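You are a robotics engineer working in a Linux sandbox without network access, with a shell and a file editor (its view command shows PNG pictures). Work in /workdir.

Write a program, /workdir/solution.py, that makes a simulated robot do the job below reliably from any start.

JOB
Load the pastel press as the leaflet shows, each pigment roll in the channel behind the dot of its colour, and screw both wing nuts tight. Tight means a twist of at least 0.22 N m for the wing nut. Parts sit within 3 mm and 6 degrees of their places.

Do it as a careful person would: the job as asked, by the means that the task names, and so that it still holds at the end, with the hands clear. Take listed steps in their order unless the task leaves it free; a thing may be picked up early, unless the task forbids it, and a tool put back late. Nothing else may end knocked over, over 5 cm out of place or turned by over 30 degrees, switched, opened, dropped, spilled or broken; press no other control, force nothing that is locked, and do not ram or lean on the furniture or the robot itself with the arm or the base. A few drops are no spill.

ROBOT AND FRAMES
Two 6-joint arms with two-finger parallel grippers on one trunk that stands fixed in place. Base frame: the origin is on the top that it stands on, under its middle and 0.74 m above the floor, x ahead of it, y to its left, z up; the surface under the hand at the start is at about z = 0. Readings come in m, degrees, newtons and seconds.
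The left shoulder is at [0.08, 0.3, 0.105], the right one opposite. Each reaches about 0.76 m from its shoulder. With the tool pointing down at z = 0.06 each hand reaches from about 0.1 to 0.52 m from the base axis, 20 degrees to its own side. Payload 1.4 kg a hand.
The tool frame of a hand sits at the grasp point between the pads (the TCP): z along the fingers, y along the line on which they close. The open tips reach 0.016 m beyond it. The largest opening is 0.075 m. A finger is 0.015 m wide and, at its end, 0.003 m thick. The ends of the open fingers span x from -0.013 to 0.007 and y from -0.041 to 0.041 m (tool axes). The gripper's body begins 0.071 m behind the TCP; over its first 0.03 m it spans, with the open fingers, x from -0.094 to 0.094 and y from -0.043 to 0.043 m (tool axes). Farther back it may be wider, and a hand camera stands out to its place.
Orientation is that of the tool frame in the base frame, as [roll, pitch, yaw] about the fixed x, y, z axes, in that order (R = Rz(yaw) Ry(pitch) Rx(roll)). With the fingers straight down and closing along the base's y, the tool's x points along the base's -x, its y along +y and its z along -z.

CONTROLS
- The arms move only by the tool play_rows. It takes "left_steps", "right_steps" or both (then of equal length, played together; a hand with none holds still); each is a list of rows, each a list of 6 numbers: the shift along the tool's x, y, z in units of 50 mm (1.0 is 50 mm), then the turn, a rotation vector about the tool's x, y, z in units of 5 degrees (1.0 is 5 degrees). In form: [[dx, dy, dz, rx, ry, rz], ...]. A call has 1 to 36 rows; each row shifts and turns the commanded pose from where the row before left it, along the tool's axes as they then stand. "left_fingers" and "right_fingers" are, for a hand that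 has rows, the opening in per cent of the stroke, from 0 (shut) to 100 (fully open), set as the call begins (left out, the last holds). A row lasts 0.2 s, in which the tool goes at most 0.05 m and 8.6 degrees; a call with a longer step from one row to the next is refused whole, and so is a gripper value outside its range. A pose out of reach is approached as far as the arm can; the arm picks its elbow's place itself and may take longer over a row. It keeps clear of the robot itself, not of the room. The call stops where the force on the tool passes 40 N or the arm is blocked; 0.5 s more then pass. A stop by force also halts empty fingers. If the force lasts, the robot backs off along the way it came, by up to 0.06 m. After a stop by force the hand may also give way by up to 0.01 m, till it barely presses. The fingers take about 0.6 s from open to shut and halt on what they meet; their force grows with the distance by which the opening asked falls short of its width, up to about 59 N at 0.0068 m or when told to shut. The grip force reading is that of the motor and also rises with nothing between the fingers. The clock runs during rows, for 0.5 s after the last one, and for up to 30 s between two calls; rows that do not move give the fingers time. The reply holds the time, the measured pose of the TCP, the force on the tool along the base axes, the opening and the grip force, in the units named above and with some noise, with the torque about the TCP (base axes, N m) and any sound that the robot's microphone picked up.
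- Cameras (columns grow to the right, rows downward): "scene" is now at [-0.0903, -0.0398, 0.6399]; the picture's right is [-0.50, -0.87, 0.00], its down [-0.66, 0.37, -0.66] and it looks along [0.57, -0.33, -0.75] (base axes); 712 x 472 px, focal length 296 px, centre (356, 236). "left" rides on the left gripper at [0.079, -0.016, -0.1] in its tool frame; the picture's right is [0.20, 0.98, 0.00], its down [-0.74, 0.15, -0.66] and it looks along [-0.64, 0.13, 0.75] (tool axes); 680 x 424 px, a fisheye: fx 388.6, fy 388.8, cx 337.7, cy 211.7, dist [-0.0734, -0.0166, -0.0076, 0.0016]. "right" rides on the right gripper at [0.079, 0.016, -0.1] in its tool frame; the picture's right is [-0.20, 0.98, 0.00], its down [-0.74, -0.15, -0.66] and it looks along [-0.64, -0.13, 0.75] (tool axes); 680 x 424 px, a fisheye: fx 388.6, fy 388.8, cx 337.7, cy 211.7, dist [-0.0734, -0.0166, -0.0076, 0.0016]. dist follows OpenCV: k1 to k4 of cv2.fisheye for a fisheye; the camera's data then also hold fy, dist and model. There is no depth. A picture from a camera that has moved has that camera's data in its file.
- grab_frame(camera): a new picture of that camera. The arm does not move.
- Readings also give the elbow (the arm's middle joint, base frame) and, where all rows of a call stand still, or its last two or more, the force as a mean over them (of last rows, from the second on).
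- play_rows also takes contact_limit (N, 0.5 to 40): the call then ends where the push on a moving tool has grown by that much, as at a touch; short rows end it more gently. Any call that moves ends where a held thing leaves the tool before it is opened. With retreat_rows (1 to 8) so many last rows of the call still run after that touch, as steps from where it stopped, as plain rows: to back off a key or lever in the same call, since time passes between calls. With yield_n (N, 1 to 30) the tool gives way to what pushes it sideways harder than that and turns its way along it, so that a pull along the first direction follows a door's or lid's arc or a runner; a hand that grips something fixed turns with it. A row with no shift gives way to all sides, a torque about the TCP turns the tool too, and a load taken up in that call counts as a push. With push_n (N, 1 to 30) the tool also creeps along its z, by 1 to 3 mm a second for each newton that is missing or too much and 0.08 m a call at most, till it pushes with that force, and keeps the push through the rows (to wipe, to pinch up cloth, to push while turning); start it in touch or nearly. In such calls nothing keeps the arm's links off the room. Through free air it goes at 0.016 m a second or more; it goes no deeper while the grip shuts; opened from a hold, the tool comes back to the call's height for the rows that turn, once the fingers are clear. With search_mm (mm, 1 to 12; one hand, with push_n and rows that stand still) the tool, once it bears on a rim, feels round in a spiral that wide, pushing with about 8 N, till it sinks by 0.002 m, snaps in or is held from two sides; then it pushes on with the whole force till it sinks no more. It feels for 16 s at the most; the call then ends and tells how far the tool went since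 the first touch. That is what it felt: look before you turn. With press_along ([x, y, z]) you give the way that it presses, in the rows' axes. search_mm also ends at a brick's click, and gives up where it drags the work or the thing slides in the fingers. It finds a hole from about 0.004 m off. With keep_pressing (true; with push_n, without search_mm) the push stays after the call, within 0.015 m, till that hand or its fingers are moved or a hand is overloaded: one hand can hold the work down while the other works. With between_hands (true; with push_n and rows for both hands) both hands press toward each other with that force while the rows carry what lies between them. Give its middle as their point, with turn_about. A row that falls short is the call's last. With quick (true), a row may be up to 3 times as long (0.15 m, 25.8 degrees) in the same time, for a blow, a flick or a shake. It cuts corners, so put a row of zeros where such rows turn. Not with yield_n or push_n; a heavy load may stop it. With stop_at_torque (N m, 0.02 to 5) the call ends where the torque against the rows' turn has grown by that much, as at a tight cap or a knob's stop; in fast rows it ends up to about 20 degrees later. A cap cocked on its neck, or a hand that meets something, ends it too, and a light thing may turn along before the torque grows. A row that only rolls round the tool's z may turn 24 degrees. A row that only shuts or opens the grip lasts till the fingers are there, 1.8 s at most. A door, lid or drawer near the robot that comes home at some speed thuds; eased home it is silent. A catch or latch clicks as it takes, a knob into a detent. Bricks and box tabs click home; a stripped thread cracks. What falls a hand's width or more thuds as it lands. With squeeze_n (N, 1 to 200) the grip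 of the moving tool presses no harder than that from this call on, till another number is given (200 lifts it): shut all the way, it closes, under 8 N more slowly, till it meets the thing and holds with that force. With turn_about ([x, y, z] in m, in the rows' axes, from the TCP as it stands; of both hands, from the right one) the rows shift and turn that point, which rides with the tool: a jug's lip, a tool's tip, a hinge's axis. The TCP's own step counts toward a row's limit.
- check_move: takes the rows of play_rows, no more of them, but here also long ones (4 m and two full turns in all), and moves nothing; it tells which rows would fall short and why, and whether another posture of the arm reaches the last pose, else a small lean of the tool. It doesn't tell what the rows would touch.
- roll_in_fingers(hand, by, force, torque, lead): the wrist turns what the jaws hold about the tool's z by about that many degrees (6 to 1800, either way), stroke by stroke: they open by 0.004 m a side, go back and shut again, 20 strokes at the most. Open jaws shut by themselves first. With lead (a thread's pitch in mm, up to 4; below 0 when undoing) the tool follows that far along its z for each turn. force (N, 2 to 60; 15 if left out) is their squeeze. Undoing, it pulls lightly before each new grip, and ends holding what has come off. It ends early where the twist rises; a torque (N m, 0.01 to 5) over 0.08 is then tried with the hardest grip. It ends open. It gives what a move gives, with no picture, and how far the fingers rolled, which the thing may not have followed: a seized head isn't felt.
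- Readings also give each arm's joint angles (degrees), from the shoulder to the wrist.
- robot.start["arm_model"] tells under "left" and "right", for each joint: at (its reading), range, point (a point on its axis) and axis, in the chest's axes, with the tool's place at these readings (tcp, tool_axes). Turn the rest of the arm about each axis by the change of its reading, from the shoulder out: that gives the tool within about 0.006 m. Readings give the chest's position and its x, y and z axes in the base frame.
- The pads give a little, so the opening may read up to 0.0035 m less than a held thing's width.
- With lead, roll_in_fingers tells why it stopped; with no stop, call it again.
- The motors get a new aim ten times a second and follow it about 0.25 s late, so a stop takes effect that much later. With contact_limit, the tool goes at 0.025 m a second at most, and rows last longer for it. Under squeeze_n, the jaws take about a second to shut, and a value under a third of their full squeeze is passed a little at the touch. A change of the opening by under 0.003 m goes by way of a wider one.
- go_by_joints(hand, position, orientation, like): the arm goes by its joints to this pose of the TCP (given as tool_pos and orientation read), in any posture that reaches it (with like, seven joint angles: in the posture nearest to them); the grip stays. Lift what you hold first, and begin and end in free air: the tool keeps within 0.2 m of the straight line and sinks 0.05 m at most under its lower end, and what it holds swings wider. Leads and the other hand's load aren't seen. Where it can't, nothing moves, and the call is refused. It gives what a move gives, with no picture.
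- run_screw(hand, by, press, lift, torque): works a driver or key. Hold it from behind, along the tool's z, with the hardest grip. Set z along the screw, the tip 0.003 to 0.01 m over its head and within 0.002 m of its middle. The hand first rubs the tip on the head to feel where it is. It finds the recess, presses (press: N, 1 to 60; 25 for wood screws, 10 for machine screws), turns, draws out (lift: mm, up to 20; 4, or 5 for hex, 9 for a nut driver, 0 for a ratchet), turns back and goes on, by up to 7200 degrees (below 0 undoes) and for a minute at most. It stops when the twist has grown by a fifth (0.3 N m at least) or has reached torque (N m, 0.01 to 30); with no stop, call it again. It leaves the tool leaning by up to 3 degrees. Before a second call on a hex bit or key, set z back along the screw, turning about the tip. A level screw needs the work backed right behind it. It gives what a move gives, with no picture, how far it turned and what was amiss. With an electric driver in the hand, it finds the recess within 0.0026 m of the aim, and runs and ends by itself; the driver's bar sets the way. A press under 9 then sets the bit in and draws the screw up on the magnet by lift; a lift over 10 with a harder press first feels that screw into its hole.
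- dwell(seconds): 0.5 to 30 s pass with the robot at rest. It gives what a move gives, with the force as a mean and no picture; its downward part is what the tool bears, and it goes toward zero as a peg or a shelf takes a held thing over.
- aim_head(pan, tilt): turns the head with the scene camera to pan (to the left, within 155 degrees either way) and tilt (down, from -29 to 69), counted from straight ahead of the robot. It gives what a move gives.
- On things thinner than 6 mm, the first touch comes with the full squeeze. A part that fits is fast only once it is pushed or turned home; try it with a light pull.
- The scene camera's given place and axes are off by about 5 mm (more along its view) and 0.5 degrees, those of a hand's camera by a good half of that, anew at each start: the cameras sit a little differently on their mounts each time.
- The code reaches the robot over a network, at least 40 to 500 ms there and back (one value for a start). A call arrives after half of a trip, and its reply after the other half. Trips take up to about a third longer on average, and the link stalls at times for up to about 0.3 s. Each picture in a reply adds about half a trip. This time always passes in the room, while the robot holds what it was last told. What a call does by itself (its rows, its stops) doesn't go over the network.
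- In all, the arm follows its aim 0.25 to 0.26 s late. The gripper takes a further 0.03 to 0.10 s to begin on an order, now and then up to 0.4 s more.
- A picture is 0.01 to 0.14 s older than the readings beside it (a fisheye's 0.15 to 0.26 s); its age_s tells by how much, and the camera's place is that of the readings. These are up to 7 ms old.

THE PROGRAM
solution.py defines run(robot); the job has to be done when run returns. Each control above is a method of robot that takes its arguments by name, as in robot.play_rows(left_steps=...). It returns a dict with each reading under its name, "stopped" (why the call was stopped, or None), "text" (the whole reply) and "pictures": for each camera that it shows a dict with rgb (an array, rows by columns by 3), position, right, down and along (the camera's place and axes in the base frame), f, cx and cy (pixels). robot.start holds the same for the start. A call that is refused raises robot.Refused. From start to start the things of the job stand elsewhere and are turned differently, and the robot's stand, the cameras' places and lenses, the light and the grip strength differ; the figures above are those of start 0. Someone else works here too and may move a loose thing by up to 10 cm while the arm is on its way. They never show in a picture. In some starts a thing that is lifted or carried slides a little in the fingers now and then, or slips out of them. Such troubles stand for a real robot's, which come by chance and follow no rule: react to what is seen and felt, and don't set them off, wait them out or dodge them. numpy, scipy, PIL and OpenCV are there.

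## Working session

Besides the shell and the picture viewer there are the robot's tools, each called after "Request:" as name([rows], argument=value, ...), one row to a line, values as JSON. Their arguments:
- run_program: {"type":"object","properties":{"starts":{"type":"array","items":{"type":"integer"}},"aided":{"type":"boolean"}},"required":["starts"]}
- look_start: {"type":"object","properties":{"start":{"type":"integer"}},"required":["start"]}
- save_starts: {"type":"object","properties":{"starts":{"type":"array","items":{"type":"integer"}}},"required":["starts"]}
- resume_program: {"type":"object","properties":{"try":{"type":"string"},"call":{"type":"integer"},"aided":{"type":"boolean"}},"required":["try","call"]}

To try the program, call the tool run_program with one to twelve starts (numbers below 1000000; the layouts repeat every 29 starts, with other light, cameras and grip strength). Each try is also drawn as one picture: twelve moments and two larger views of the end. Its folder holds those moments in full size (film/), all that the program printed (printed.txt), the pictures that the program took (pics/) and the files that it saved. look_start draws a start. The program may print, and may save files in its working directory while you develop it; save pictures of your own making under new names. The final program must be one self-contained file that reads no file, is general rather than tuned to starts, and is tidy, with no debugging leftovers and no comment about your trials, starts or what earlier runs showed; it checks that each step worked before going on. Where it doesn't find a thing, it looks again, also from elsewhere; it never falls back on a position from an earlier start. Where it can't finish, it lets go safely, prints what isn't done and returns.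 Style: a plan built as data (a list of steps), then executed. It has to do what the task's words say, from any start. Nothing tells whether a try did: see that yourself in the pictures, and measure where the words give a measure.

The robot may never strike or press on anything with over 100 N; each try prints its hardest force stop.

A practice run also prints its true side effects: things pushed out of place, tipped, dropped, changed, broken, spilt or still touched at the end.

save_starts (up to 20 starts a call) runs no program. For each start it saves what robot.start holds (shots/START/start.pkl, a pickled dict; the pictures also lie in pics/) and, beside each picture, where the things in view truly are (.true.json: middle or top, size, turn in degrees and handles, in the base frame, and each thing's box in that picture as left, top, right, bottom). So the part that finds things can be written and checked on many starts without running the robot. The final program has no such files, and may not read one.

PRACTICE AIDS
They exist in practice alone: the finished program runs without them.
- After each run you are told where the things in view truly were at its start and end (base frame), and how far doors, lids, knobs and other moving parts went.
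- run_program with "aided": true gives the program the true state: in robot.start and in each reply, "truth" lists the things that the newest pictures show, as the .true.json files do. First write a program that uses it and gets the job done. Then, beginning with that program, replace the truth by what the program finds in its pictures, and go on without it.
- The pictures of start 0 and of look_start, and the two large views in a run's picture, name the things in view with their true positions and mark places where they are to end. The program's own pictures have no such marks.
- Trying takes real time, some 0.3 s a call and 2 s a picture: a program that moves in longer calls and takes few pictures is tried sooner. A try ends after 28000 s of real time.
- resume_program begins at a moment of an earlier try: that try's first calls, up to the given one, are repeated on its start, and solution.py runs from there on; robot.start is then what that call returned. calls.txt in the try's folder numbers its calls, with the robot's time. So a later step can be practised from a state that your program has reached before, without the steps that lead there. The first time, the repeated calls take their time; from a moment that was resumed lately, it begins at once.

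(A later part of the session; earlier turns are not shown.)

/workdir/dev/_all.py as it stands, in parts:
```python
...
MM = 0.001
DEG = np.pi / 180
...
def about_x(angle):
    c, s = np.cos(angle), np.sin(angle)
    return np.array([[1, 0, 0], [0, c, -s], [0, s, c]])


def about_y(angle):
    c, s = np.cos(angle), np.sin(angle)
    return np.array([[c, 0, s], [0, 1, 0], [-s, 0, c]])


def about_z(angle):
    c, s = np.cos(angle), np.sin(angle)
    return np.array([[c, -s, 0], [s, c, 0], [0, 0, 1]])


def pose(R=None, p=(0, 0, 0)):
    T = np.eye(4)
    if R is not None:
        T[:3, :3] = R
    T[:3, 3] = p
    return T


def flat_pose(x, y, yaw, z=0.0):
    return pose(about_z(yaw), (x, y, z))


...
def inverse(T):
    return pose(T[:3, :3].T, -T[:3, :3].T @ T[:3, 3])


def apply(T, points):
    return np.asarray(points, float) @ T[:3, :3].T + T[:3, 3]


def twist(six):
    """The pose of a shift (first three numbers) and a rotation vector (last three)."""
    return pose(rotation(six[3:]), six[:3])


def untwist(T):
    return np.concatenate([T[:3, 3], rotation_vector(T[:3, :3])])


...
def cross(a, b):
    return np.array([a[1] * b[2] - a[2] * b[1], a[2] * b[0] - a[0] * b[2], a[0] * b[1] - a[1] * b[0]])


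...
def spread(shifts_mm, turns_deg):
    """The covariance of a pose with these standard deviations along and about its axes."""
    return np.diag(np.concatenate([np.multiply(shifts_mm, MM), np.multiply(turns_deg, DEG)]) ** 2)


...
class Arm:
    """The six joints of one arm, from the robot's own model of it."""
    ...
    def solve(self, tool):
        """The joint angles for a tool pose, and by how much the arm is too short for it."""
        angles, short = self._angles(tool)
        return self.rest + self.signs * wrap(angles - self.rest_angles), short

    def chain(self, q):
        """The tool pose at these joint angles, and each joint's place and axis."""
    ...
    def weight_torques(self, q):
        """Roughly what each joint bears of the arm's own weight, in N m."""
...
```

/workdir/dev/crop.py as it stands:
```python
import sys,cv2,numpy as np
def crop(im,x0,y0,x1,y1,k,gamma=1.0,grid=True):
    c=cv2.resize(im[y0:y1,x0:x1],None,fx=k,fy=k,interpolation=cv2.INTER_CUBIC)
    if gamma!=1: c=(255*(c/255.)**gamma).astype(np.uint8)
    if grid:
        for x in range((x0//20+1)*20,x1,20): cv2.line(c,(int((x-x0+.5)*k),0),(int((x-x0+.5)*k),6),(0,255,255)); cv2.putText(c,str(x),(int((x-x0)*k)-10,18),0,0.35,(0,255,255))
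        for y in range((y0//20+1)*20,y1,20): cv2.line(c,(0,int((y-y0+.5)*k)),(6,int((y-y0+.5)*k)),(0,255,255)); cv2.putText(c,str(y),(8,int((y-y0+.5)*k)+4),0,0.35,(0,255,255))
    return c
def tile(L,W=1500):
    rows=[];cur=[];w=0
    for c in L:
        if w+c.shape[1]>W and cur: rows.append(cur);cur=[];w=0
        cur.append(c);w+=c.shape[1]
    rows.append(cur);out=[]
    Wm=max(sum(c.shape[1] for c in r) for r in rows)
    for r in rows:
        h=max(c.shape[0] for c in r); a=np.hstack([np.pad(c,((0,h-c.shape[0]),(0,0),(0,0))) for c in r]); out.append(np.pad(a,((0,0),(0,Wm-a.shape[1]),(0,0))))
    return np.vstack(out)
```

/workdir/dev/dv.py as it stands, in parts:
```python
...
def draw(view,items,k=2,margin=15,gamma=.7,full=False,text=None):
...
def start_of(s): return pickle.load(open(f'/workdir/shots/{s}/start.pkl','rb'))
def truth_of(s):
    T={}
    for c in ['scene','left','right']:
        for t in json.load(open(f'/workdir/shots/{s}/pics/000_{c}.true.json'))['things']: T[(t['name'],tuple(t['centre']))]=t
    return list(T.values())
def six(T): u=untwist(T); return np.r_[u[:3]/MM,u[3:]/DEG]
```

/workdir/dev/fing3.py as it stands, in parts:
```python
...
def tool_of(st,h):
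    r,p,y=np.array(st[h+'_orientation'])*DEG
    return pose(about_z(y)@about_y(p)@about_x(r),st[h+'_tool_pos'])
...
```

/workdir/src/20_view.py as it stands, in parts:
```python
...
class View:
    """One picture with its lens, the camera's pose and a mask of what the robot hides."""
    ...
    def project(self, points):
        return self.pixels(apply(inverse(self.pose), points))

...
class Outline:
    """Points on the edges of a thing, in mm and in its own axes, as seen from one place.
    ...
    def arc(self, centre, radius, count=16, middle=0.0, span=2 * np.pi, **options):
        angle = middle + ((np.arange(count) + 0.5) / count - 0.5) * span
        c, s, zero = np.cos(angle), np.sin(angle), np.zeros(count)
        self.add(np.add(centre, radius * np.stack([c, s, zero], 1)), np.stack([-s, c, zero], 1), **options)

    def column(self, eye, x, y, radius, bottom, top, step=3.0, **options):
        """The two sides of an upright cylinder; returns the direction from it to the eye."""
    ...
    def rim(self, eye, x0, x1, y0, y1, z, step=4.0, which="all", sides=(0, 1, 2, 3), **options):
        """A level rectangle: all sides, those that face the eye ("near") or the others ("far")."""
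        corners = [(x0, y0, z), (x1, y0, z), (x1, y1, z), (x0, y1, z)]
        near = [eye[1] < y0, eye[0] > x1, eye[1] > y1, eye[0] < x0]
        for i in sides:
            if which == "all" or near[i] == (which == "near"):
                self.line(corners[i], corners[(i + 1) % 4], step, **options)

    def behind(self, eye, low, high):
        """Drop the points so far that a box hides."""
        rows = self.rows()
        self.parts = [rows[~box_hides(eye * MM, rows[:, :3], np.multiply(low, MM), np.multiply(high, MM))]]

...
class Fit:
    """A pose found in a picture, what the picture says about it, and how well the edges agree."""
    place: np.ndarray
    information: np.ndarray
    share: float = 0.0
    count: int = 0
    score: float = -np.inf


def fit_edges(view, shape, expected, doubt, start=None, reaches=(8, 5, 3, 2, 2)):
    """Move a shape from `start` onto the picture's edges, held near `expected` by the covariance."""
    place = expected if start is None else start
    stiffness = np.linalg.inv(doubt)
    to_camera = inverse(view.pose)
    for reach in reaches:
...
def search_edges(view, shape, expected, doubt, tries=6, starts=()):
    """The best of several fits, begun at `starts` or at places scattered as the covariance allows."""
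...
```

View /workdir/v/a.png

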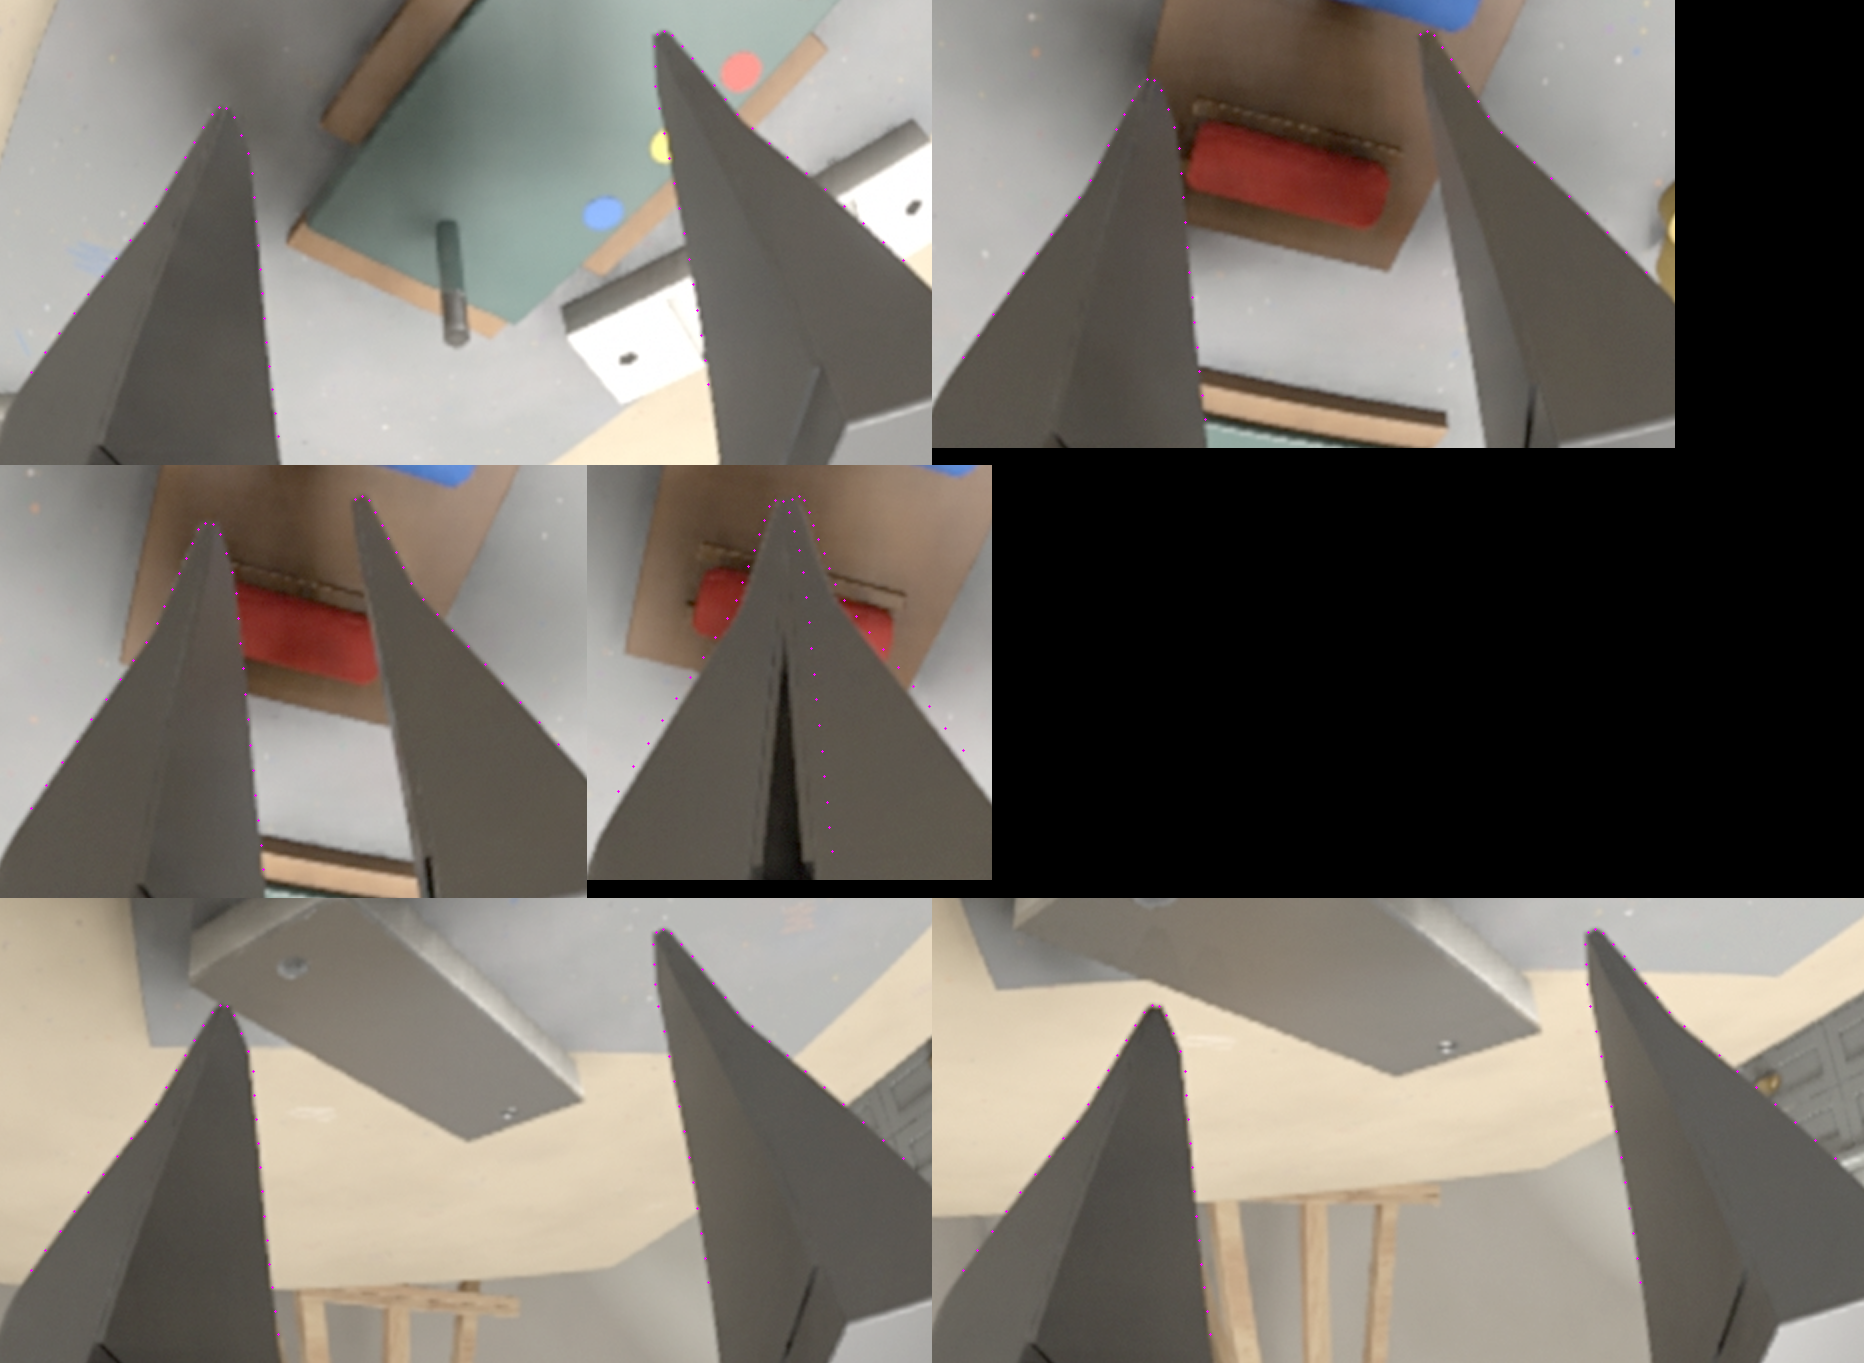

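```bash
cd /workdir; cat > /tmp/a.py <<'E'
import sys,time; sys.path.insert(0,'/workdir/dev')
from fing3 import *
for run,h,s in [('006_start7','right',7),('006_start1','right',1),('006_start25','left',25)]:
    D=pickle.load(open(f'runs/{run}/ex_{h}.pkl','rb')); A=Arm(start_of(s),h); X=[];Y=[]
    for l in D['log']:
        T=tool_of(l,h); q=A.solve(T)[0]; qc=A.solve(l['cmd'])[0]; _,p,a=A.chain(q)
        J=np.vstack([np.cross(a,T[:3,3]-p).T,a.T]); tau=J.T@np.r_[l[h+'_force'],l[h+'_ft_torque']]
        X.append(qc-q);Y.append(tau)
    X=np.array(X);Y=np.array(Y)
    print(run)
    for j in range(6):
        k,b=np.polyfit(X[:,j],Y[:,j],1); print(j,round(k,1),round(b,3),'res',(Y[:,j]-k*X[:,j]-b).std().round(3),'sig',Y[:,j].std().round(3))
    if s==7: print(np.c_[X/DEG,Y]); print(D['log'][3]['text'])
E
python3 /tmp/a.py
```

```text
006_start7
0 -20.4 -0.035 res 0.204 sig 0.227
1 0.9 0.027 res 0.25 sig 0.251
2 -35.1 0.012 res 0.397 sig 0.555
3 26.1 -0.001 res 0.277 sig 0.392
4 3.6 0.017 res 0.098 sig 0.101
5 -5.0 -0.013 res 0.05 sig 0.058
[[-0.06  0.31 -0.91  0.7  -0.   -0.06  0.14  0.21  0.54  0.36 -0.07 -0.02]
 [ 0.34 -0.86  0.75 -0.9   0.4  -0.4   0.27 -0.37 -0.92 -0.58 -0.1   0.02]
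 [ 0.26  0.86 -0.83  0.73  0.3   0.49 -0.49  0.23  0.71  0.51  0.17 -0.05]
 [-0.27  0.58 -0.46  0.47 -0.35  0.23  0.31  0.14  0.83  0.72 -0.12 -0.04]
 [-0.26 -1.08  0.89 -1.01 -0.53  0.45 -0.   -0.24 -0.98 -0.76  0.    0.06]
 [ 0.32 -0.51  0.26  0.32  0.44  0.24 -0.    0.26  0.06 -0.15  0.   -0.  ]
 [-0.46  0.69 -0.72  0.6  -0.56 -0.32  0.12  0.03  0.36  0.32 -0.04  0.04]
 [-0.19 -1.21  0.83 -0.9  -0.6  -0.51 -0.01 -0.02 -0.54 -0.48 -0.01 -0.  ]
 [-0.24  0.66 -0.55  0.47 -0.34 -0.39  0.33  0.44  0.68  0.37 -0.05  0.06]
 [ 0.34 -0.81  0.56 -0.5   0.63  0.17 -0.18 -0.27 -0.94 -0.6   0.06 -0.07]
 [ 0.24  0.2  -0.04  0.24  0.42  0.26 -0.66  0.42  0.98  0.63  0.31 -0.19]
 [-0.27  0.82 -0.85  0.77 -0.53 -0.33  0.1  -0.02  0.33  0.34 -0.03  0.06]
 [ 0.24 -0.78  0.56 -0.67  0.37  0.31  0.15 -0.11 -0.57 -0.45 -0.07  0.02]
 [-0.12  0.7  -0.72  0.9   0.41  0.52 -0.26  0.25  0.87  0.66  0.08 -0.09]
 [ 0.3  -1.    1.02 -0.97 -0.29  0.36 -0.14 -0.28 -0.54 -0.3   0.09  0.05]
 [-0.53  0.9  -0.96  0.81 -0.78 -0.56  0.17  0.    0.62  0.54 -0.1   0.04]
 [-0.35  0.79 -0.9   0.8  -0.43 -0.5   0.39  0.13  0.44  0.3  -0.16  0.04]
 [ 0.32  0.58 -0.5   0.5   0.42  0.31 -0.34 -0.19  0.18  0.31  0.18 -0.1 ]
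 [-0.31 -0.77 -0.03 -0.3  -0.56 -0.22 -0.25 -0.28 -0.28 -0.12  0.15 -0.02]
 [ 0.24  0.38  0.43  0.52  0.23  0.16  0.06 -0.23  0.09  0.26 -0.04 -0.04]
 [-0.32 -0.92  0.48 -0.69 -0.68 -0.46  0.18  0.28  0.21  0.01 -0.06  0.05]
 [ 0.38  1.03 -1.19  1.15  0.57  0.45 -0.01  0.15  0.81  0.69 -0.11 -0.12]
 [-0.45 -0.88  0.45 -0.37 -0.74 -0.49  0.21 -0.15 -0.55 -0.41 -0.1   0.02]
 [ 0.24  0.63 -0.67  0.86  0.24  0.12 -0.34 -0.05  0.24  0.27  0.18 -0.11]
 [-0.29 -1.19  0.94 -0.74 -0.79 -0.24 -0.19 -0.12 -0.51 -0.35  0.05 -0.01]
 [-0.07 -0.82  0.71 -0.3  -0.46 -0.06 -0.12 -0.21 -0.64 -0.4   0.05 -0.03]
 [-0.02 -0.49  0.58 -0.01 -0.16  0.16 -0.33 -0.17 -0.72 -0.52  0.15 -0.08]
 [ 0.18 -0.22  0.56  0.04  0.06  0.36  0.04 -0.34 -0.64 -0.32 -0.05 -0.03]
 [ 0.04 -0.01  0.4   0.44 -0.04  0.1  -0.29  0.08  0.59  0.43  0.15 -0.06]
 [ 0.27  0.26  0.62  0.4   0.33  0.49 -0.26 -0.27 -0.61 -0.33  0.08 -0.05]
 [ 0.19 -0.03  0.35  0.03  0.07  0.31 -0.03  0.03  0.11  0.08 -0.03  0.04]
 [-0.26 -0.33  0.05 -0.24 -0.28 -0.14  0.08  0.12  0.59  0.43 -0.02  0.01]
 [-0.24 -0.61 -0.19 -0.36 -0.44 -0.36  0.13  0.55  0.69  0.22 -0.03  0.06]
 [-0.33 -0.84 -0.41 -0.51 -0.39 -0.57 -0.03  0.47  0.34 -0.    0.07  0.  ]
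 [-0.26 -0.72 -0.56 -0.5  -0.33 -0.36  0.25  0.1  -0.13 -0.14 -0.14  0.04]
 [-0.14 -0.88 -0.46 -0.5  -0.37 -0.38  0.18  0.22 -0.02 -0.11 -0.08  0.06]
 [-0.26 -0.8  -0.53 -0.47 -0.47 -0.2  -0.14  0.34  0.4   0.1   0.07  0.03]
 [-0.23 -0.98 -0.77 -0.5  -0.54 -0.44  0.21  0.27 -0.02 -0.21 -0.09  0.03]
 [-0.26 -0.87 -0.58 -0.5  -0.47 -0.23 -0.22  0.06 -0.37 -0.37  0.11 -0.04]
 [-0.33 -0.58 -0.81 -0.18 -0.45 -0.46  0.13  0.42  0.39  0.09 -0.05  0.03]
 [ 0.01 -0.02 -0.17  0.37  0.04 -0.    0.03 -0.01 -0.24 -0.24  0.01 -0.03]
 [ 0.28  0.55  0.35  0.48  0.39  0.06 -0.2  -0.12  0.24  0.24  0.11 -0.09]
 [ 0.4   0.76  0.3   0.76  0.58  0.62 -0.09 -0.3  -0.49 -0.23 -0.01 -0.03]
 [ 0.32  0.55  0.5   0.74  0.61  0.31 -0.08 -0.43 -0.47 -0.14  0.01 -0.06]
 [ 0.14  0.64  0.37  0.47  0.17  0.15  0.16  0.14  0.58  0.38 -0.08  0.06]]
time_s: 9.2
left_tool_pos: [0.3986, 0.2944, 0.1156]
left_orientation: [-179.5, -0.3, -179.9]
left_force: [0.1, -0.2, -0.2]
left_ft_torque: [-0.04, 0.02, 0.01]
left_opening: 0.0752
left_gripper_force: 0.0
left_joint angles: [0.6, 25.1, 0.0, 76.0, 79.2, 89.5, 0.7]
left_elbow: [0.1901, 0.2986, 0.3433]
right_tool_pos: [0.4127, -0.2554, 0.1428]
right_orientation: [-171.0, 11.4, 160.9]
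right_force: [-3.3, 0.4, -0.9]
right_ft_torque: [-0.05, -0.05, 0.02]
right_opening: 0.0749
right_gripper_force: 0.1
right_joint angles: [10.0, 22.4, 0.0, 72.9, 79.2, 103.4, 29.4]
right_elbow: [0.1812, -0.277, 0.3477]
right joints allow a turn about the tool's z of: [90.0, -150.0]
chest position: [0.0001, -0.0, 0.1048]
chest axes: [[1.0, 0.0, 0.0], [0.0, 1.0, 0.0], [0.0, 0.0, 1.0]]
head pan, tilt: [-14.1, 56.9]
006_start1
0 -21.2 0.023 res 0.183 sig 0.204
1 4.9 0.09 res 0.344 sig 0.349
2 -49.8 0.009 res 0.381 sig 0.641
3 18.8 0.055 res 0.357 sig 0.396
4 2.5 -0.001 res 0.079 sig 0.082
5 -5.3 0.006 res 0.046 sig 0.057
006_start25
0 -16.4 -0.026 res 0.192 sig 0.204
1 1.8 0.086 res 0.361 sig 0.362
2 -45.4 -0.127 res 0.533 sig 0.679
3 28.9 -0.011 res 0.468 sig 0.525
4 1.8 0.016 res 0.068 sig 0.07
5 -2.3 0.001 res 0.045 sig 0.048
```

```bash
cd /workdir; cat > src/30_shapes.py <<'E'
# -------------------------------------------------------------------------------------- shapes
# Outlines are in mm. The press's axes: origin on the table midway between the studs, x along them
# towards the tray. A mould's and a nut's: origin in the middle of the underside, x lengthwise.

BOARD_TOP = 10.0 * MM
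BED_TOP = 23.4 * MM
STUD_X = 69.0 * MM
STUD_TOP = 74.0 * MM
CHANNEL_PITCH = 34.5 * MM
DOT_Y = -41.7 * MM
MOULD_LENGTH, MOULD_WIDTH = 166.0 * MM, 58.0 * MM
LOWER_HEIGHT, UPPER_HEIGHT = 18.0 * MM, 20.0 * MM
ROLL_RADIUS, ROLL_LENGTH = 8.0 * MM, 45.0 * MM
DARKER, LIGHTER = (-1, 0, 0), (1, 0, 0)

# The corners of one finger, outwards from its pad: the tip's outer, inner and back corner, the
# kink and the shoulder on its outer side, and a point far up the pad's back edge.
FINGER = np.array([(6.4, 2.7, 15.5), (5.4, 0.2, 15.7), (-6.1, -0.2, 14.2),
                   (6.5, 7.5, -12.1), (6.4, 20.9, -44.1), (-41.9, 1.65, -25.9)])


def fingers_outline(opening):
    def shape(eye):
        outline = Outline()
        for way in (1, -1):
            outer, inner, back, kink, shoulder, heel = (FINGER + (0, opening / MM / 2, 0)) * (1, way, 1)
            edges = [(kink, shoulder, 4), (outer, kink, 4), (inner, outer, 1), (back, inner, 3), (heel, back, 4)]
            for a, b, step in edges:
                outline.line(*(b, a)[::way], step, inside=DARKER)
        return outline
    return shape


def fingers_mask(view, tool, opening):
    """What the fingers, their carriers and the lens's rim hide in a hand's picture."""
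    mask = np.zeros(view.hidden.shape, np.uint8)
    base = np.array([(7, 26, -52), (7, 25, -72), (7, -2, -72), (-50, -1, -60)])
    parts = [FINGER[:4], np.vstack([FINGER[2:], base])]
    for way in (1, -1):
        for part in parts:
            corners = (part + (0, opening / MM / 2, 0)) * (1, way, 1) * MM
            edges = corners[:, None, None] + np.linspace(0, 1, 7)[:, None] * (corners[:, None] - corners[:, None, None])
            for a in view.project(apply(tool, edges.reshape(-1, 3))).reshape(len(corners), -1, 2):
                cv2.fillConvexPoly(mask, cv2.convexHull(a.astype(np.int32)), 1)
    carrier = np.stack([np.full(9, 9.0), np.linspace(-65, 65, 9), np.full(9, -64.0)], 1) * MM
    line = view.project(apply(tool, carrier))
    cv2.fillPoly(mask, [np.vstack([line, (line[-1, 0], 500), (line[0, 0], 500)]).astype(np.int32)], 1)
    rows, columns = np.mgrid[:view.height, :view.width]
    return (cv2.dilate(mask, np.ones((7, 7), np.uint8)) > 0) | (np.hypot(columns - view.centre[0], rows - view.centre[1]) > 350)


def press_outline(eye):
    """The bed with its dots and studs, and the four cleats round it."""
    outline, top = Outline(), BED_TOP / MM
    outline.rim(eye, -95, 95, -52, 40, top, which="far")
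    for x in (-CHANNEL_PITCH, 0, CHANNEL_PITCH):
        outline.arc((x / MM, DOT_Y / MM, top), 7.1, 20)
    outline.rim(eye, -60.6, 60.6, -67.3, -53, 18, 5, sides=(0, 1, 3))
    outline.rim(eye, -60.6, 60.6, 41, 55.3, 18, 5, sides=(1, 2, 3))
    outline.rim(eye, 96, 110.8, -52.5, 40.5, 18, 5, sides=(0, 1, 2))
    outline.rim(eye, -110.8, -96, -52.5, 40.5, 18, 5, sides=(0, 2, 3))
    outline.behind(eye, (-95, -52, 10), (95, 40, top - 0.1))
    studs = (-STUD_X / MM, STUD_X / MM)
    for x in studs:
        outline.behind(eye, (x - 5, -5, 20), (x + 5, 5, 76))
    for x in studs:
        facing = outline.column(eye, x, 0, 4.0, 27, 71)
        outline.arc((x, 0, top), 4.0, 5, facing, 2.0)
        outline.arc((x, 0, STUD_TOP / MM), 3.1, 5, facing + np.pi, 2.0)
    return outline


def slab_outline(eye, height):
    outline, a, b = Outline(), MOULD_LENGTH / MM / 2, MOULD_WIDTH / MM / 2
    outline.rim(eye, -a, a, -b, b, 0, which="near")
    outline.rim(eye, -a, a, -b, b, height, which="far")
    for x in (-a, a):
        for y in (-b, b):
            if eye[0] / x > 1 or eye[1] / y > 1:
                outline.line((x, y, 0), (x, y, height))
    return outline, (-a, a, -b, b)


def lower_outline(eye):
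    top = LOWER_HEIGHT / MM
    outline, sides = slab_outline(eye, top)
    outline.rim(eye, *sides, top, which="near", inside=LIGHTER)
    for x in (-STUD_X, STUD_X):
        outline.arc((x / MM, 0, top), 4.2, inside=DARKER)
    for x in np.array([-1, 0, 1]) * CHANNEL_PITCH / MM:
        outline.rim(eye, x - 8.4, x + 8.4, -23.7, 23.7, top, inside=DARKER)
    return outline


def upper_outline(eye):
    top = UPPER_HEIGHT / MM
    outline, sides = slab_outline(eye, top)
    outline.rim(eye, *sides, top - 2, which="near")
    for x in (-STUD_X, STUD_X):
        outline.arc((x / MM, 0, top), 4.4)
    return outline


E
cat > src/40_calibration.py <<'E'
# --------------------------------------------------------------------------------- calibration

class Calibration:
    """What lies between an arm's readings and the truth: a Kalman filter fed by views of the press.

    Each joint has an offset, a slope, a flex under weight, some play and a part that wanders as the
    arm moves. The camera's seat on the hand and the place of the press are estimated with them.
    """

    OFFSET, SLOPE, FLEX, PLAY, WANDER, SEAT = (slice(i, i + 6) for i in range(0, 36, 6))
    PRESS = slice(36, 39)
    WANDERING = np.array([0.07, 0.12, 0.12, 0.15, 0.12, 0.12]) * DEG

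    def __init__(self, arm, mount, press, q):
        self.arm, self.mount, self.first_press = arm, mount, press
        self.q, self.way = q, np.zeros(6)
        self.home, self.home_torques = q, arm.weight_torques(q)
        self.state = np.zeros(39)
        self.state[self.PLAY] = -np.array([0.17, 0.05, 0.05, 0.05, 0.05, 0.05]) * DEG
        self.doubt = np.diag(np.concatenate([
            np.array([1.0, 2, 2, 2.5, 2.5, 2.5]) * DEG, np.full(6, 0.3 * DEG), np.full(6, 0.4 * DEG),
            np.full(6, 0.06 * DEG), self.WANDERING, np.full(3, 3 * MM), np.full(3, 0.25 * DEG),
            [10 * MM, 10 * MM, 1.5 * DEG]]) ** 2)

    def follow(self, q):
        """Take note of a new reading of the joints."""
        moved = q - self.q
        kept = np.exp(-(np.linalg.norm(moved) + 0.2 * DEG) / (40 * DEG))
        self.state[self.WANDER] *= kept
        self.doubt[self.WANDER] *= kept
        self.doubt[:, self.WANDER] *= kept
        self.shake(np.sqrt(1 - kept ** 2))
        self.q, self.way = q, np.clip(self.way + moved / (0.15 * DEG), -1, 1)

    def shake(self, amount):
        self.doubt[self.WANDER, self.WANDER] += np.diag((amount * self.WANDERING) ** 2)

    def _terms(self, q, way):
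        return np.stack([np.ones(6), q - self.home, self.arm.weight_torques(q) - self.home_torques, way, np.ones(6)])

    def error(self, q, way):
        """True joint angles minus read ones."""
        return (self._terms(q, way) * self.state[:30].reshape(5, 6)).sum(0)

    def tool(self):
        return self.arm.tool(self.q + self.error(self.q, self.way))

    def seat(self):
        return twist(self.state[self.SEAT]) @ self.mount

    def camera(self):
        return self.tool() @ self.seat()

    def press(self):
        return self.first_press @ flat_pose(*self.state[self.PRESS])

    def _slopes(self, place):
        """How a thing at `place` seems to move, in its own axes, with each part of the state."""
        tool, points, axes = self.arm.chain(self.q + self.error(self.q, self.way))
        R, p = place[:3, :3], place[:3, 3]

        def turns(about, at):
            return np.vstack([R.T @ np.cross(about, p - at).T, R.T @ about.T])
        joints = turns(axes, points)
        shifts = np.vstack([R.T @ tool[:3, :3], np.zeros((3, 3))])
        return np.hstack([-joints * term for term in self._terms(self.q, self.way)]
                         + [-shifts, -turns(tool[:3, :3].T, tool[:3, 3]), np.eye(6)[:, [0, 1, 5]]])

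    def press_doubt(self):
        slopes = self._slopes(self.press())
        return slopes @ self.doubt @ slopes.T

    def _update(self, slopes, miss, noise, before):
        gain = self.doubt @ slopes.T @ np.linalg.inv(slopes @ self.doubt @ slopes.T + noise)
        self.state = before + gain @ (miss + slopes @ (self.state - before))
        return gain

    def see_press(self, in_camera, noise):
        before = self.state.copy()
        for _ in range(3):
            slopes = self._slopes(self.press())
            gain = self._update(slopes, untwist(inverse(self.press()) @ self.camera() @ in_camera), noise, before)
        self.doubt = self.doubt - gain @ slopes @ self.doubt
        self.doubt = (self.doubt + self.doubt.T) / 2

    def see_fingers(self, in_camera, noise):
        slopes = -np.eye(39)[self.SEAT]
        gain = self._update(slopes, untwist(self.seat() @ in_camera), noise, self.state.copy())
        self.doubt = self.doubt - gain @ slopes @ self.doubt


E
python3 - <<'E'
import re
p='/workdir/src/20_view.py'; s=open(p).read()
s=s.replace('''    score: float = -np.inf

''','''    score: float = -np.inf

    def noise(self):
        """The covariance of the pose, allowing for errors that neighbouring edge points share."""
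        vague = np.linalg.inv(spread([100] * 3, [30] * 3))
        return 4 * np.linalg.inv(self.information + vague) + spread([0.1] * 3, [0.04] * 3)

''')
open(p,'w').write(s)
E
cat > dev/replay.py <<'E'
from dv import *
import time
def tool_of(st,h):
    r,p,y=np.array(st[h+'_orientation'])*DEG
    return pose(about_z(y)@about_y(p)@about_x(r),st[h+'_tool_pos'])
def load(run,h,s):
    D=pickle.load(open(f'runs/{run}/ex_{h}.pkl','rb')); st=start_of(s); A=Arm(st,h)
    b=[t for t in truth_of(s) if t['name']=='press work board'][0]
    return D,st,A,flat_pose(*b['centre'][:2],b['yaw']*DEG)
if __name__=='__main__':
  out={}
  for run,h,s in [('006_start7','right',7),('006_start1','right',1),('006_start25','left',25)]:
    D,st,A,P=load(run,h,s); mount=inverse(tool_of(st,h))@View(st['pictures'][h]).pose
    C=Calibration(A,mount,P@flat_pose(.005,-.004,.01),A.solve(tool_of(st,h))[0])
    v=View(D['pics'][0]); v.rgb=np.mean([p['rgb'] for p in D['pics'][:4]],0); v=View({**D['pics'][0],'rgb':v.rgb}); v.pose=mount
    ff=search_edges(v,fingers_outline(.075),np.eye(4),spread([3,3,3],[.25]*3),tries=20); print('fingers',ff.share,six(ff.place),np.sqrt(np.diag(ff.noise()))/np.r_[[MM]*3,[DEG]*3])
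    C.see_fingers(inverse(mount)@ff.place,ff.noise()); ims=[]; rec=[]
    for i,p in enumerate(D['pics']):
        t=time.time(); C.follow(A.solve(p['T'])[0]); v=View(p); v.pose=C.camera(); v.hidden=fingers_mask(v,C.tool(),.075)
        S=C.press_doubt(); f=search_edges(v,press_outline,C.press(),S*2,tries=40 if i==0 else 8 if i<5 else 2)
        rel=inverse(v.pose)@f.place; tool=C.tool()
        e=six(inverse(C.press()@inverse(f.place)@tool)@tool)
        if i<26: print(i,round(f.share,2),f.count,e,np.sqrt(np.diag(S))/np.r_[[MM]*3,[DEG]*3],round(time.time()-t,2))
        rec.append((p['T'],v.read_pose,rel,f.noise(),f.share))
        if i<3: im=draw(v,[(press_outline,f.place)],k=1,full=True); im[v.hidden]//=2; im[v.hidden,2]+=60; ims.append(im)
        C.see_press(rel,f.noise())
    print(C.state[:30].reshape(5,6)/DEG,six(twist(C.state[30:36])),C.state[36:])
    out[run]=dict(h=h,s=s,rec=rec,fing=(inverse(mount)@ff.place,ff.noise()),mount=mount,ims=ims)
  cv2.imwrite('v/a.png',tile(sum([o.pop('ims') for o in out.values()],[]),2100)); pickle.dump(out,open('dev/replay.pkl','wb'))
E
python3 dev/replay.py
```

```text
fingers 0.9245099779099958 [ 3.17  1.92 -3.88 -0.12 -0.06  0.11] [0.23 0.22 0.37 0.33 0.31 0.42]
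0 0.35 259 [-16.8  -29.97  18.83  -0.54  -2.04   2.54] [20.29 22.01 19.38  3.52  3.05  3.08] 1.24
1 0.37 287 [ 4.4   1.58  3.89  0.05 -0.96 -0.11] [2.45 2.85 4.62 0.73 0.78 0.4 ] 0.26
2 0.31 314 [ 4.35 -1.15 -1.34  0.04 -0.26 -0.03] [1.69 1.39 1.5  0.34 0.42 0.28] 0.26
3 0.36 299 [ 2.42  0.61 -3.4  -0.14  1.2   0.36] [1.48 1.41 1.47 0.33 0.36 0.26] 0.24
4 0.34 329 [-3.85  0.26 -4.83  0.28 -0.48  0.47] [1.5  1.7  1.82 0.46 0.31 0.25] 0.27
5 0.29 230 [ 1.63  0.93 -1.86  0.69  0.51 -0.76] [1.57 1.74 1.53 0.42 0.31 0.27] 0.07
6 0.23 306 [-0.52  1.95  0.21 -0.17 -0.65 -0.1 ] [1.27 1.25 1.22 0.33 0.3  0.29] 0.08
7 0.24 276 [ 2.25  1.71  3.48 -0.4   0.24 -0.47] [1.15 1.07 0.97 0.28 0.27 0.25] 0.08
8 0.21 322 [ 0.65  0.58  1.16 -0.47  0.66  0.5 ] [1.38 1.32 1.84 0.28 0.33 0.25] 0.08
9 0.34 328 [ 0.09 -1.4  -6.45  0.62  0.31  0.26] [1.29 1.33 1.26 0.26 0.26 0.21] 0.09
10 0.17 328 [ 2.07  0.75 -1.39  0.28 -0.17 -0.19] [1.52 1.28 1.23 0.3  0.31 0.27] 0.08
11 0.42 281 [ 0.82  0.98  1.08 -0.08  0.08 -0.27] [1.16 1.33 1.31 0.26 0.23 0.17] 0.08
12 0.35 307 [ 0.4   1.21 -1.38 -0.23 -0.22  0.18] [1.   1.14 1.08 0.23 0.22 0.16] 0.09
13 0.41 290 [ 1.2  -0.38  0.54 -0.01  0.18 -0.01] [1.08 1.2  1.17 0.24 0.21 0.16] 0.08
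14 0.34 258 [ 0.86 -0.63 -0.67  0.38 -0.07 -0.12] [1.13 1.1  1.15 0.21 0.23 0.18] 0.08
15 0.28 305 [ 0.78  1.62  2.6  -0.11  0.27 -0.5 ] [1.18 1.1  1.12 0.22 0.25 0.2 ] 0.09
16 0.37 273 [ 1.26 -3.13 -3.79  0.66 -0.42 -0.35] [1.17 1.42 1.16 0.27 0.24 0.18] 0.09
17 0.27 300 [-0.01  0.04 -0.41  0.14 -0.14  0.07] [1.2  1.29 1.24 0.25 0.24 0.21] 0.12
18 0.29 291 [-0.95 -2.54 -1.88  0.35 -0.39 -0.2 ] [1.1  1.37 1.13 0.26 0.22 0.16] 0.1
19 0.28 327 [-1.02 -0.19 -0.54  0.07  0.36  0.58] [1.01 1.28 1.19 0.26 0.19 0.17] 0.1
20 0.21 304 [-0.22 -0.87 -1.19  0.25  0.11 -0.37] [0.96 1.24 1.   0.24 0.19 0.14] 0.08
21 0.29 272 [ 0.26  0.25 -1.26  0.2  -0.02 -0.06] [1.15 1.15 1.18 0.21 0.22 0.17] 0.1
22 0.4 293 [-0.92  2.12  0.46 -0.41 -0.19 -0.17] [1.04 1.2  1.06 0.22 0.19 0.15] 0.1
23 0.26 251 [ 0.33  0.22  2.06 -0.43  0.47  0.36] [1.19 1.05 1.24 0.2  0.24 0.17] 0.09
24 0.23 245 [-0.51 -0.15  1.01 -0.08  0.14  0.14] [0.47 0.41 0.45 0.11 0.15 0.14] 0.09
25 0.24 245 [-0.73  0.49  0.67 -0.01  0.02  0.03] [0.47 0.42 0.41 0.11 0.14 0.14] 0.09
[[ 1.26 -3.61  3.58  0.97  0.04 -4.18]
 [-0.02  0.1   0.61 -0.29 -0.34 -0.87]
 [ 0.    0.28 -0.15  0.22  0.24  0.01]
 [-0.14 -0.03  0.05 -0.03 -0.03 -0.1 ]
 [-0.07 -0.29 -0.01  0.09  0.22 -0.1 ]] [-2.76 -1.75  3.28  0.15  0.46 -0.12] [-0.02  0.01  0.07]
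fingers 0.9160756210335279 [-2.27 -2.2   5.1  -0.09 -0.02 -0.01] [0.27 0.22 0.42 0.34 0.36 0.45]
0 0.85 235 [ 1.43 -5.88  9.58  0.28  2.84  3.61] [20.24 21.99 19.43  3.52  3.04  3.08] 1.23
1 0.91 257 [ 0.37 -1.8  -1.32  0.04  0.17 -0.22] [2.15 2.58 4.52 0.68 0.65 0.29] 0.27
2 0.94 256 [ 0.31 -0.09  0.88 -0.16 -0.15 -0.01] [1.32 1.24 1.03 0.26 0.25 0.21] 0.33
3 0.94 271 [ 0.58  0.39  0.23 -0.2   0.06  0.12] [1.32 1.31 1.28 0.27 0.27 0.18] 0.35
4 0.91 326 [-2.25 -1.77  0.08 -0.38 -0.11  0.18] [1.39 1.62 1.54 0.39 0.24 0.22] 0.29
5 0.86 265 [-0.62  1.08 -0.19 -0.09  0.33 -0.06] [1.45 1.58 1.41 0.34 0.27 0.24] 0.09
6 0.87 308 [-0.6   1.11  0.11 -0.03  0.17 -0.01] [1.17 1.19 1.26 0.27 0.25 0.22] 0.08
7 0.86 286 [0.38 0.48 0.23 0.19 0.21 0.1 ] [1.04 0.97 0.96 0.22 0.21 0.16] 0.1
8 0.87 316 [-0.83 -0.14  0.3  -0.08  0.17 -0.09] [1.32 1.26 1.67 0.25 0.27 0.19] 0.12
9 0.89 284 [-0.63 -1.17 -0.14 -0.14 -0.1   0.18] [1.22 1.3  1.24 0.24 0.22 0.19] 0.12
10 0.82 304 [-0.52  1.92  0.37  0.01  0.17  0.11] [1.43 1.21 1.21 0.25 0.27 0.2 ] 0.11
11 0.89 273 [-0.53 -0.14  0.98  0.06 -0.04  0.06] [1.11 1.32 1.28 0.23 0.19 0.16] 0.11
12 0.95 244 [ 0.2  -0.51  0.02  0.   -0.15  0.04] [0.95 1.09 1.06 0.21 0.18 0.15] 0.11
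13 0.91 259 [0.05 0.05 0.19 0.01 0.14 0.02] [1.04 1.18 1.15 0.21 0.18 0.15] 0.1
14 0.89 271 [-0.39  0.07  0.13  0.06 -0.06  0.05] [1.09 1.08 1.13 0.19 0.19 0.15] 0.09
15 0.83 307 [-0.74  0.13 -0.16  0.02  0.03  0.  ] [1.14 1.06 1.1  0.2  0.21 0.16] 0.08
16 0.88 283 [ 0.05 -0.83 -0.26 -0.11  0.02 -0.03] [1.07 1.38 1.13 0.25 0.2  0.17] 0.1
17 0.87 298 [ 0.02  0.6   0.19 -0.13  0.16 -0.16] [1.16 1.27 1.21 0.23 0.2  0.17] 0.09
18 0.87 311 [-0.27 -0.2   0.02 -0.22  0.03 -0.02] [1.03 1.36 1.16 0.25 0.18 0.15] 0.07
19 0.89 288 [-0.32 -0.38 -0.1   0.04  0.05  0.08] [0.96 1.26 1.19 0.24 0.17 0.16] 0.09
20 0.92 277 [ 0.29 -0.08 -0.11 -0.15 -0.02 -0.01] [0.89 1.23 1.01 0.23 0.16 0.13] 0.1
21 0.86 266 [-0.44  0.64  0.55 -0.12  0.03 -0.01] [1.1  1.15 1.17 0.2  0.19 0.15] 0.1
22 0.91 284 [-0.41 -0.19 -0.08  0.01 -0.06  0.02] [0.99 1.19 1.06 0.21 0.17 0.14] 0.08
23 0.84 306 [-0.75 -0.04 -0.17  0.01  0.07  0.01] [1.17 1.05 1.23 0.19 0.21 0.15] 0.09
24 0.85 311 [-0.09  0.1   0.05 -0.    0.2   0.04] [0.29 0.33 0.33 0.08 0.08 0.09] 0.09
25 0.85 312 [-0.3   0.1  -0.06 -0.05  0.15 -0.02] [0.23 0.26 0.25 0.07 0.07 0.08] 0.08
[[ 0.28  0.6  -1.53 -1.86 -0.16 -3.6 ]
 [ 0.45  0.03  0.35  0.   -0.21  0.03]
 [ 0.    0.07  0.22  0.1   0.12  0.03]
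 [-0.14 -0.01  0.   -0.02 -0.06 -0.04]
 [-0.02 -0.03  0.09 -0.04 -0.02 -0.02]] [ 2.64  2.25 -5.88  0.2  -0.23 -0.03] [-0.01 -0.01  0.  ]
fingers 0.9186160209924128 [-1.73  0.89 -3.83 -0.02 -0.27 -0.01] [0.25 0.21 0.39 0.32 0.34 0.43]
0 0.93 187 [-4.42  3.51  9.18 -0.04  2.5  -3.58] [22.76 19.15 19.39  2.73  3.67  3.08] 1.16
1 0.94 229 [-0.06 -1.12 -0.33 -0.19  0.36  0.12] [2.97 2.26 5.27 0.62 0.74 0.31] 0.21
2 0.84 294 [-0.39  0.46 -0.87 -0.2   0.13  0.19] [1.57 1.33 1.41 0.29 0.33 0.25] 0.25
3 0.85 303 [-0.7  -0.81  0.72  0.4   0.18 -0.21] [1.56 1.38 1.78 0.25 0.41 0.22] 0.25
4 0.86 336 [ 0.15  2.25 -0.78  0.16 -0.1   0.16] [1.71 1.44 1.58 0.27 0.38 0.24] 0.27
5 0.92 268 [-0.59  1.49 -0.08  0.47 -0.02 -0.16] [1.26 1.1  1.34 0.25 0.28 0.19] 0.08
6 0.91 326 [-1.06  0.64 -0.92  0.21  0.01 -0.17] [1.34 1.23 1.79 0.25 0.28 0.18] 0.08
7 0.87 244 [-0.6  -0.55  0.16  0.1   0.01  0.11] [1.43 1.25 1.38 0.21 0.27 0.2 ] 0.08
8 0.9 276 [-0.33  0.23  0.7  -0.09  0.08 -0.08] [1.24 0.95 1.29 0.16 0.23 0.16] 0.08
9 0.92 215 [ 0.15 -0.22  0.4   0.03 -0.12  0.  ] [1.24 0.92 1.29 0.18 0.25 0.15] 0.07
10 0.89 250 [-0.56 -0.19 -0.07 -0.01  0.05  0.08] [1.26 1.06 1.26 0.17 0.23 0.16] 0.07
11 0.91 257 [-0.04  0.63  0.22 -0.04  0.07 -0.03] [1.18 1.01 1.21 0.18 0.22 0.15] 0.07
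12 0.87 300 [-0.88  0.73  0.25  0.13 -0.04 -0.14] [1.22 1.13 1.24 0.2  0.23 0.16] 0.08
13 0.91 276 [-0.3   0.96 -0.24  0.12  0.06 -0.15] [1.15 0.95 1.08 0.17 0.21 0.16] 0.08
14 0.85 304 [-0.51 -1.07  0.37  0.03  0.13  0.06] [1.4  1.03 1.23 0.19 0.27 0.17] 0.08
15 0.83 257 [-0.65 -0.03  0.14 -0.02 -0.02 -0.  ] [1.34 1.   1.32 0.17 0.25 0.16] 0.08
16 0.89 254 [ 0.21  0.24  0.12 -0.15  0.05 -0.06] [1.29 0.91 1.14 0.16 0.24 0.14] 0.07
17 0.88 255 [ 0.07  0.64  0.2  -0.07  0.06 -0.09] [1.22 1.06 1.26 0.18 0.22 0.15] 0.08
18 0.91 259 [-0.37 -0.17  0.71  0.02  0.03  0.06] [1.25 0.98 1.16 0.16 0.23 0.15] 0.07
19 0.89 325 [-0.16  0.45 -0.61  0.09 -0.12  0.01] [1.15 1.09 1.29 0.19 0.21 0.15] 0.09
20 0.89 305 [-0.43 -0.43 -0.26 -0.08  0.11  0.12] [1.31 0.93 1.2  0.16 0.26 0.16] 0.08
21 0.84 288 [-0.31 -0.48  0.31  0.05  0.08 -0.01] [1.14 0.86 1.08 0.15 0.21 0.14] 0.07
22 0.86 242 [-0.44 -0.37 -0.16  0.02 -0.02  0.04] [0.95 0.76 0.9  0.13 0.18 0.12] 0.1
23 0.87 314 [-0.13  0.33 -0.   -0.01 -0.04  0.03] [1.18 1.02 1.21 0.17 0.22 0.15] 0.12
24 0.88 314 [ 0.07 -0.03 -0.02  0.08  0.06  0.06] [0.39 0.28 0.39 0.08 0.08 0.08] 0.07
25 0.86 316 [0.12 0.27 0.19 0.   0.03 0.05] [0.44 0.3  0.43 0.08 0.08 0.06] 0.08
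[[-0.07  0.25 -0.98 -1.71 -0.37 -3.68]
 [ 0.43  0.    0.33  0.01 -0.27  0.11]
 [ 0.    0.05  0.26 -0.12  0.15  0.02]
 [-0.14 -0.01 -0.05 -0.07 -0.04 -0.02]
 [ 0.02 -0.02  0.02  0.02  0.03  0.05]] [ 2.09 -0.96  3.05 -0.04 -0.02  0.08] [-0.02  0.01 -0.02]
```

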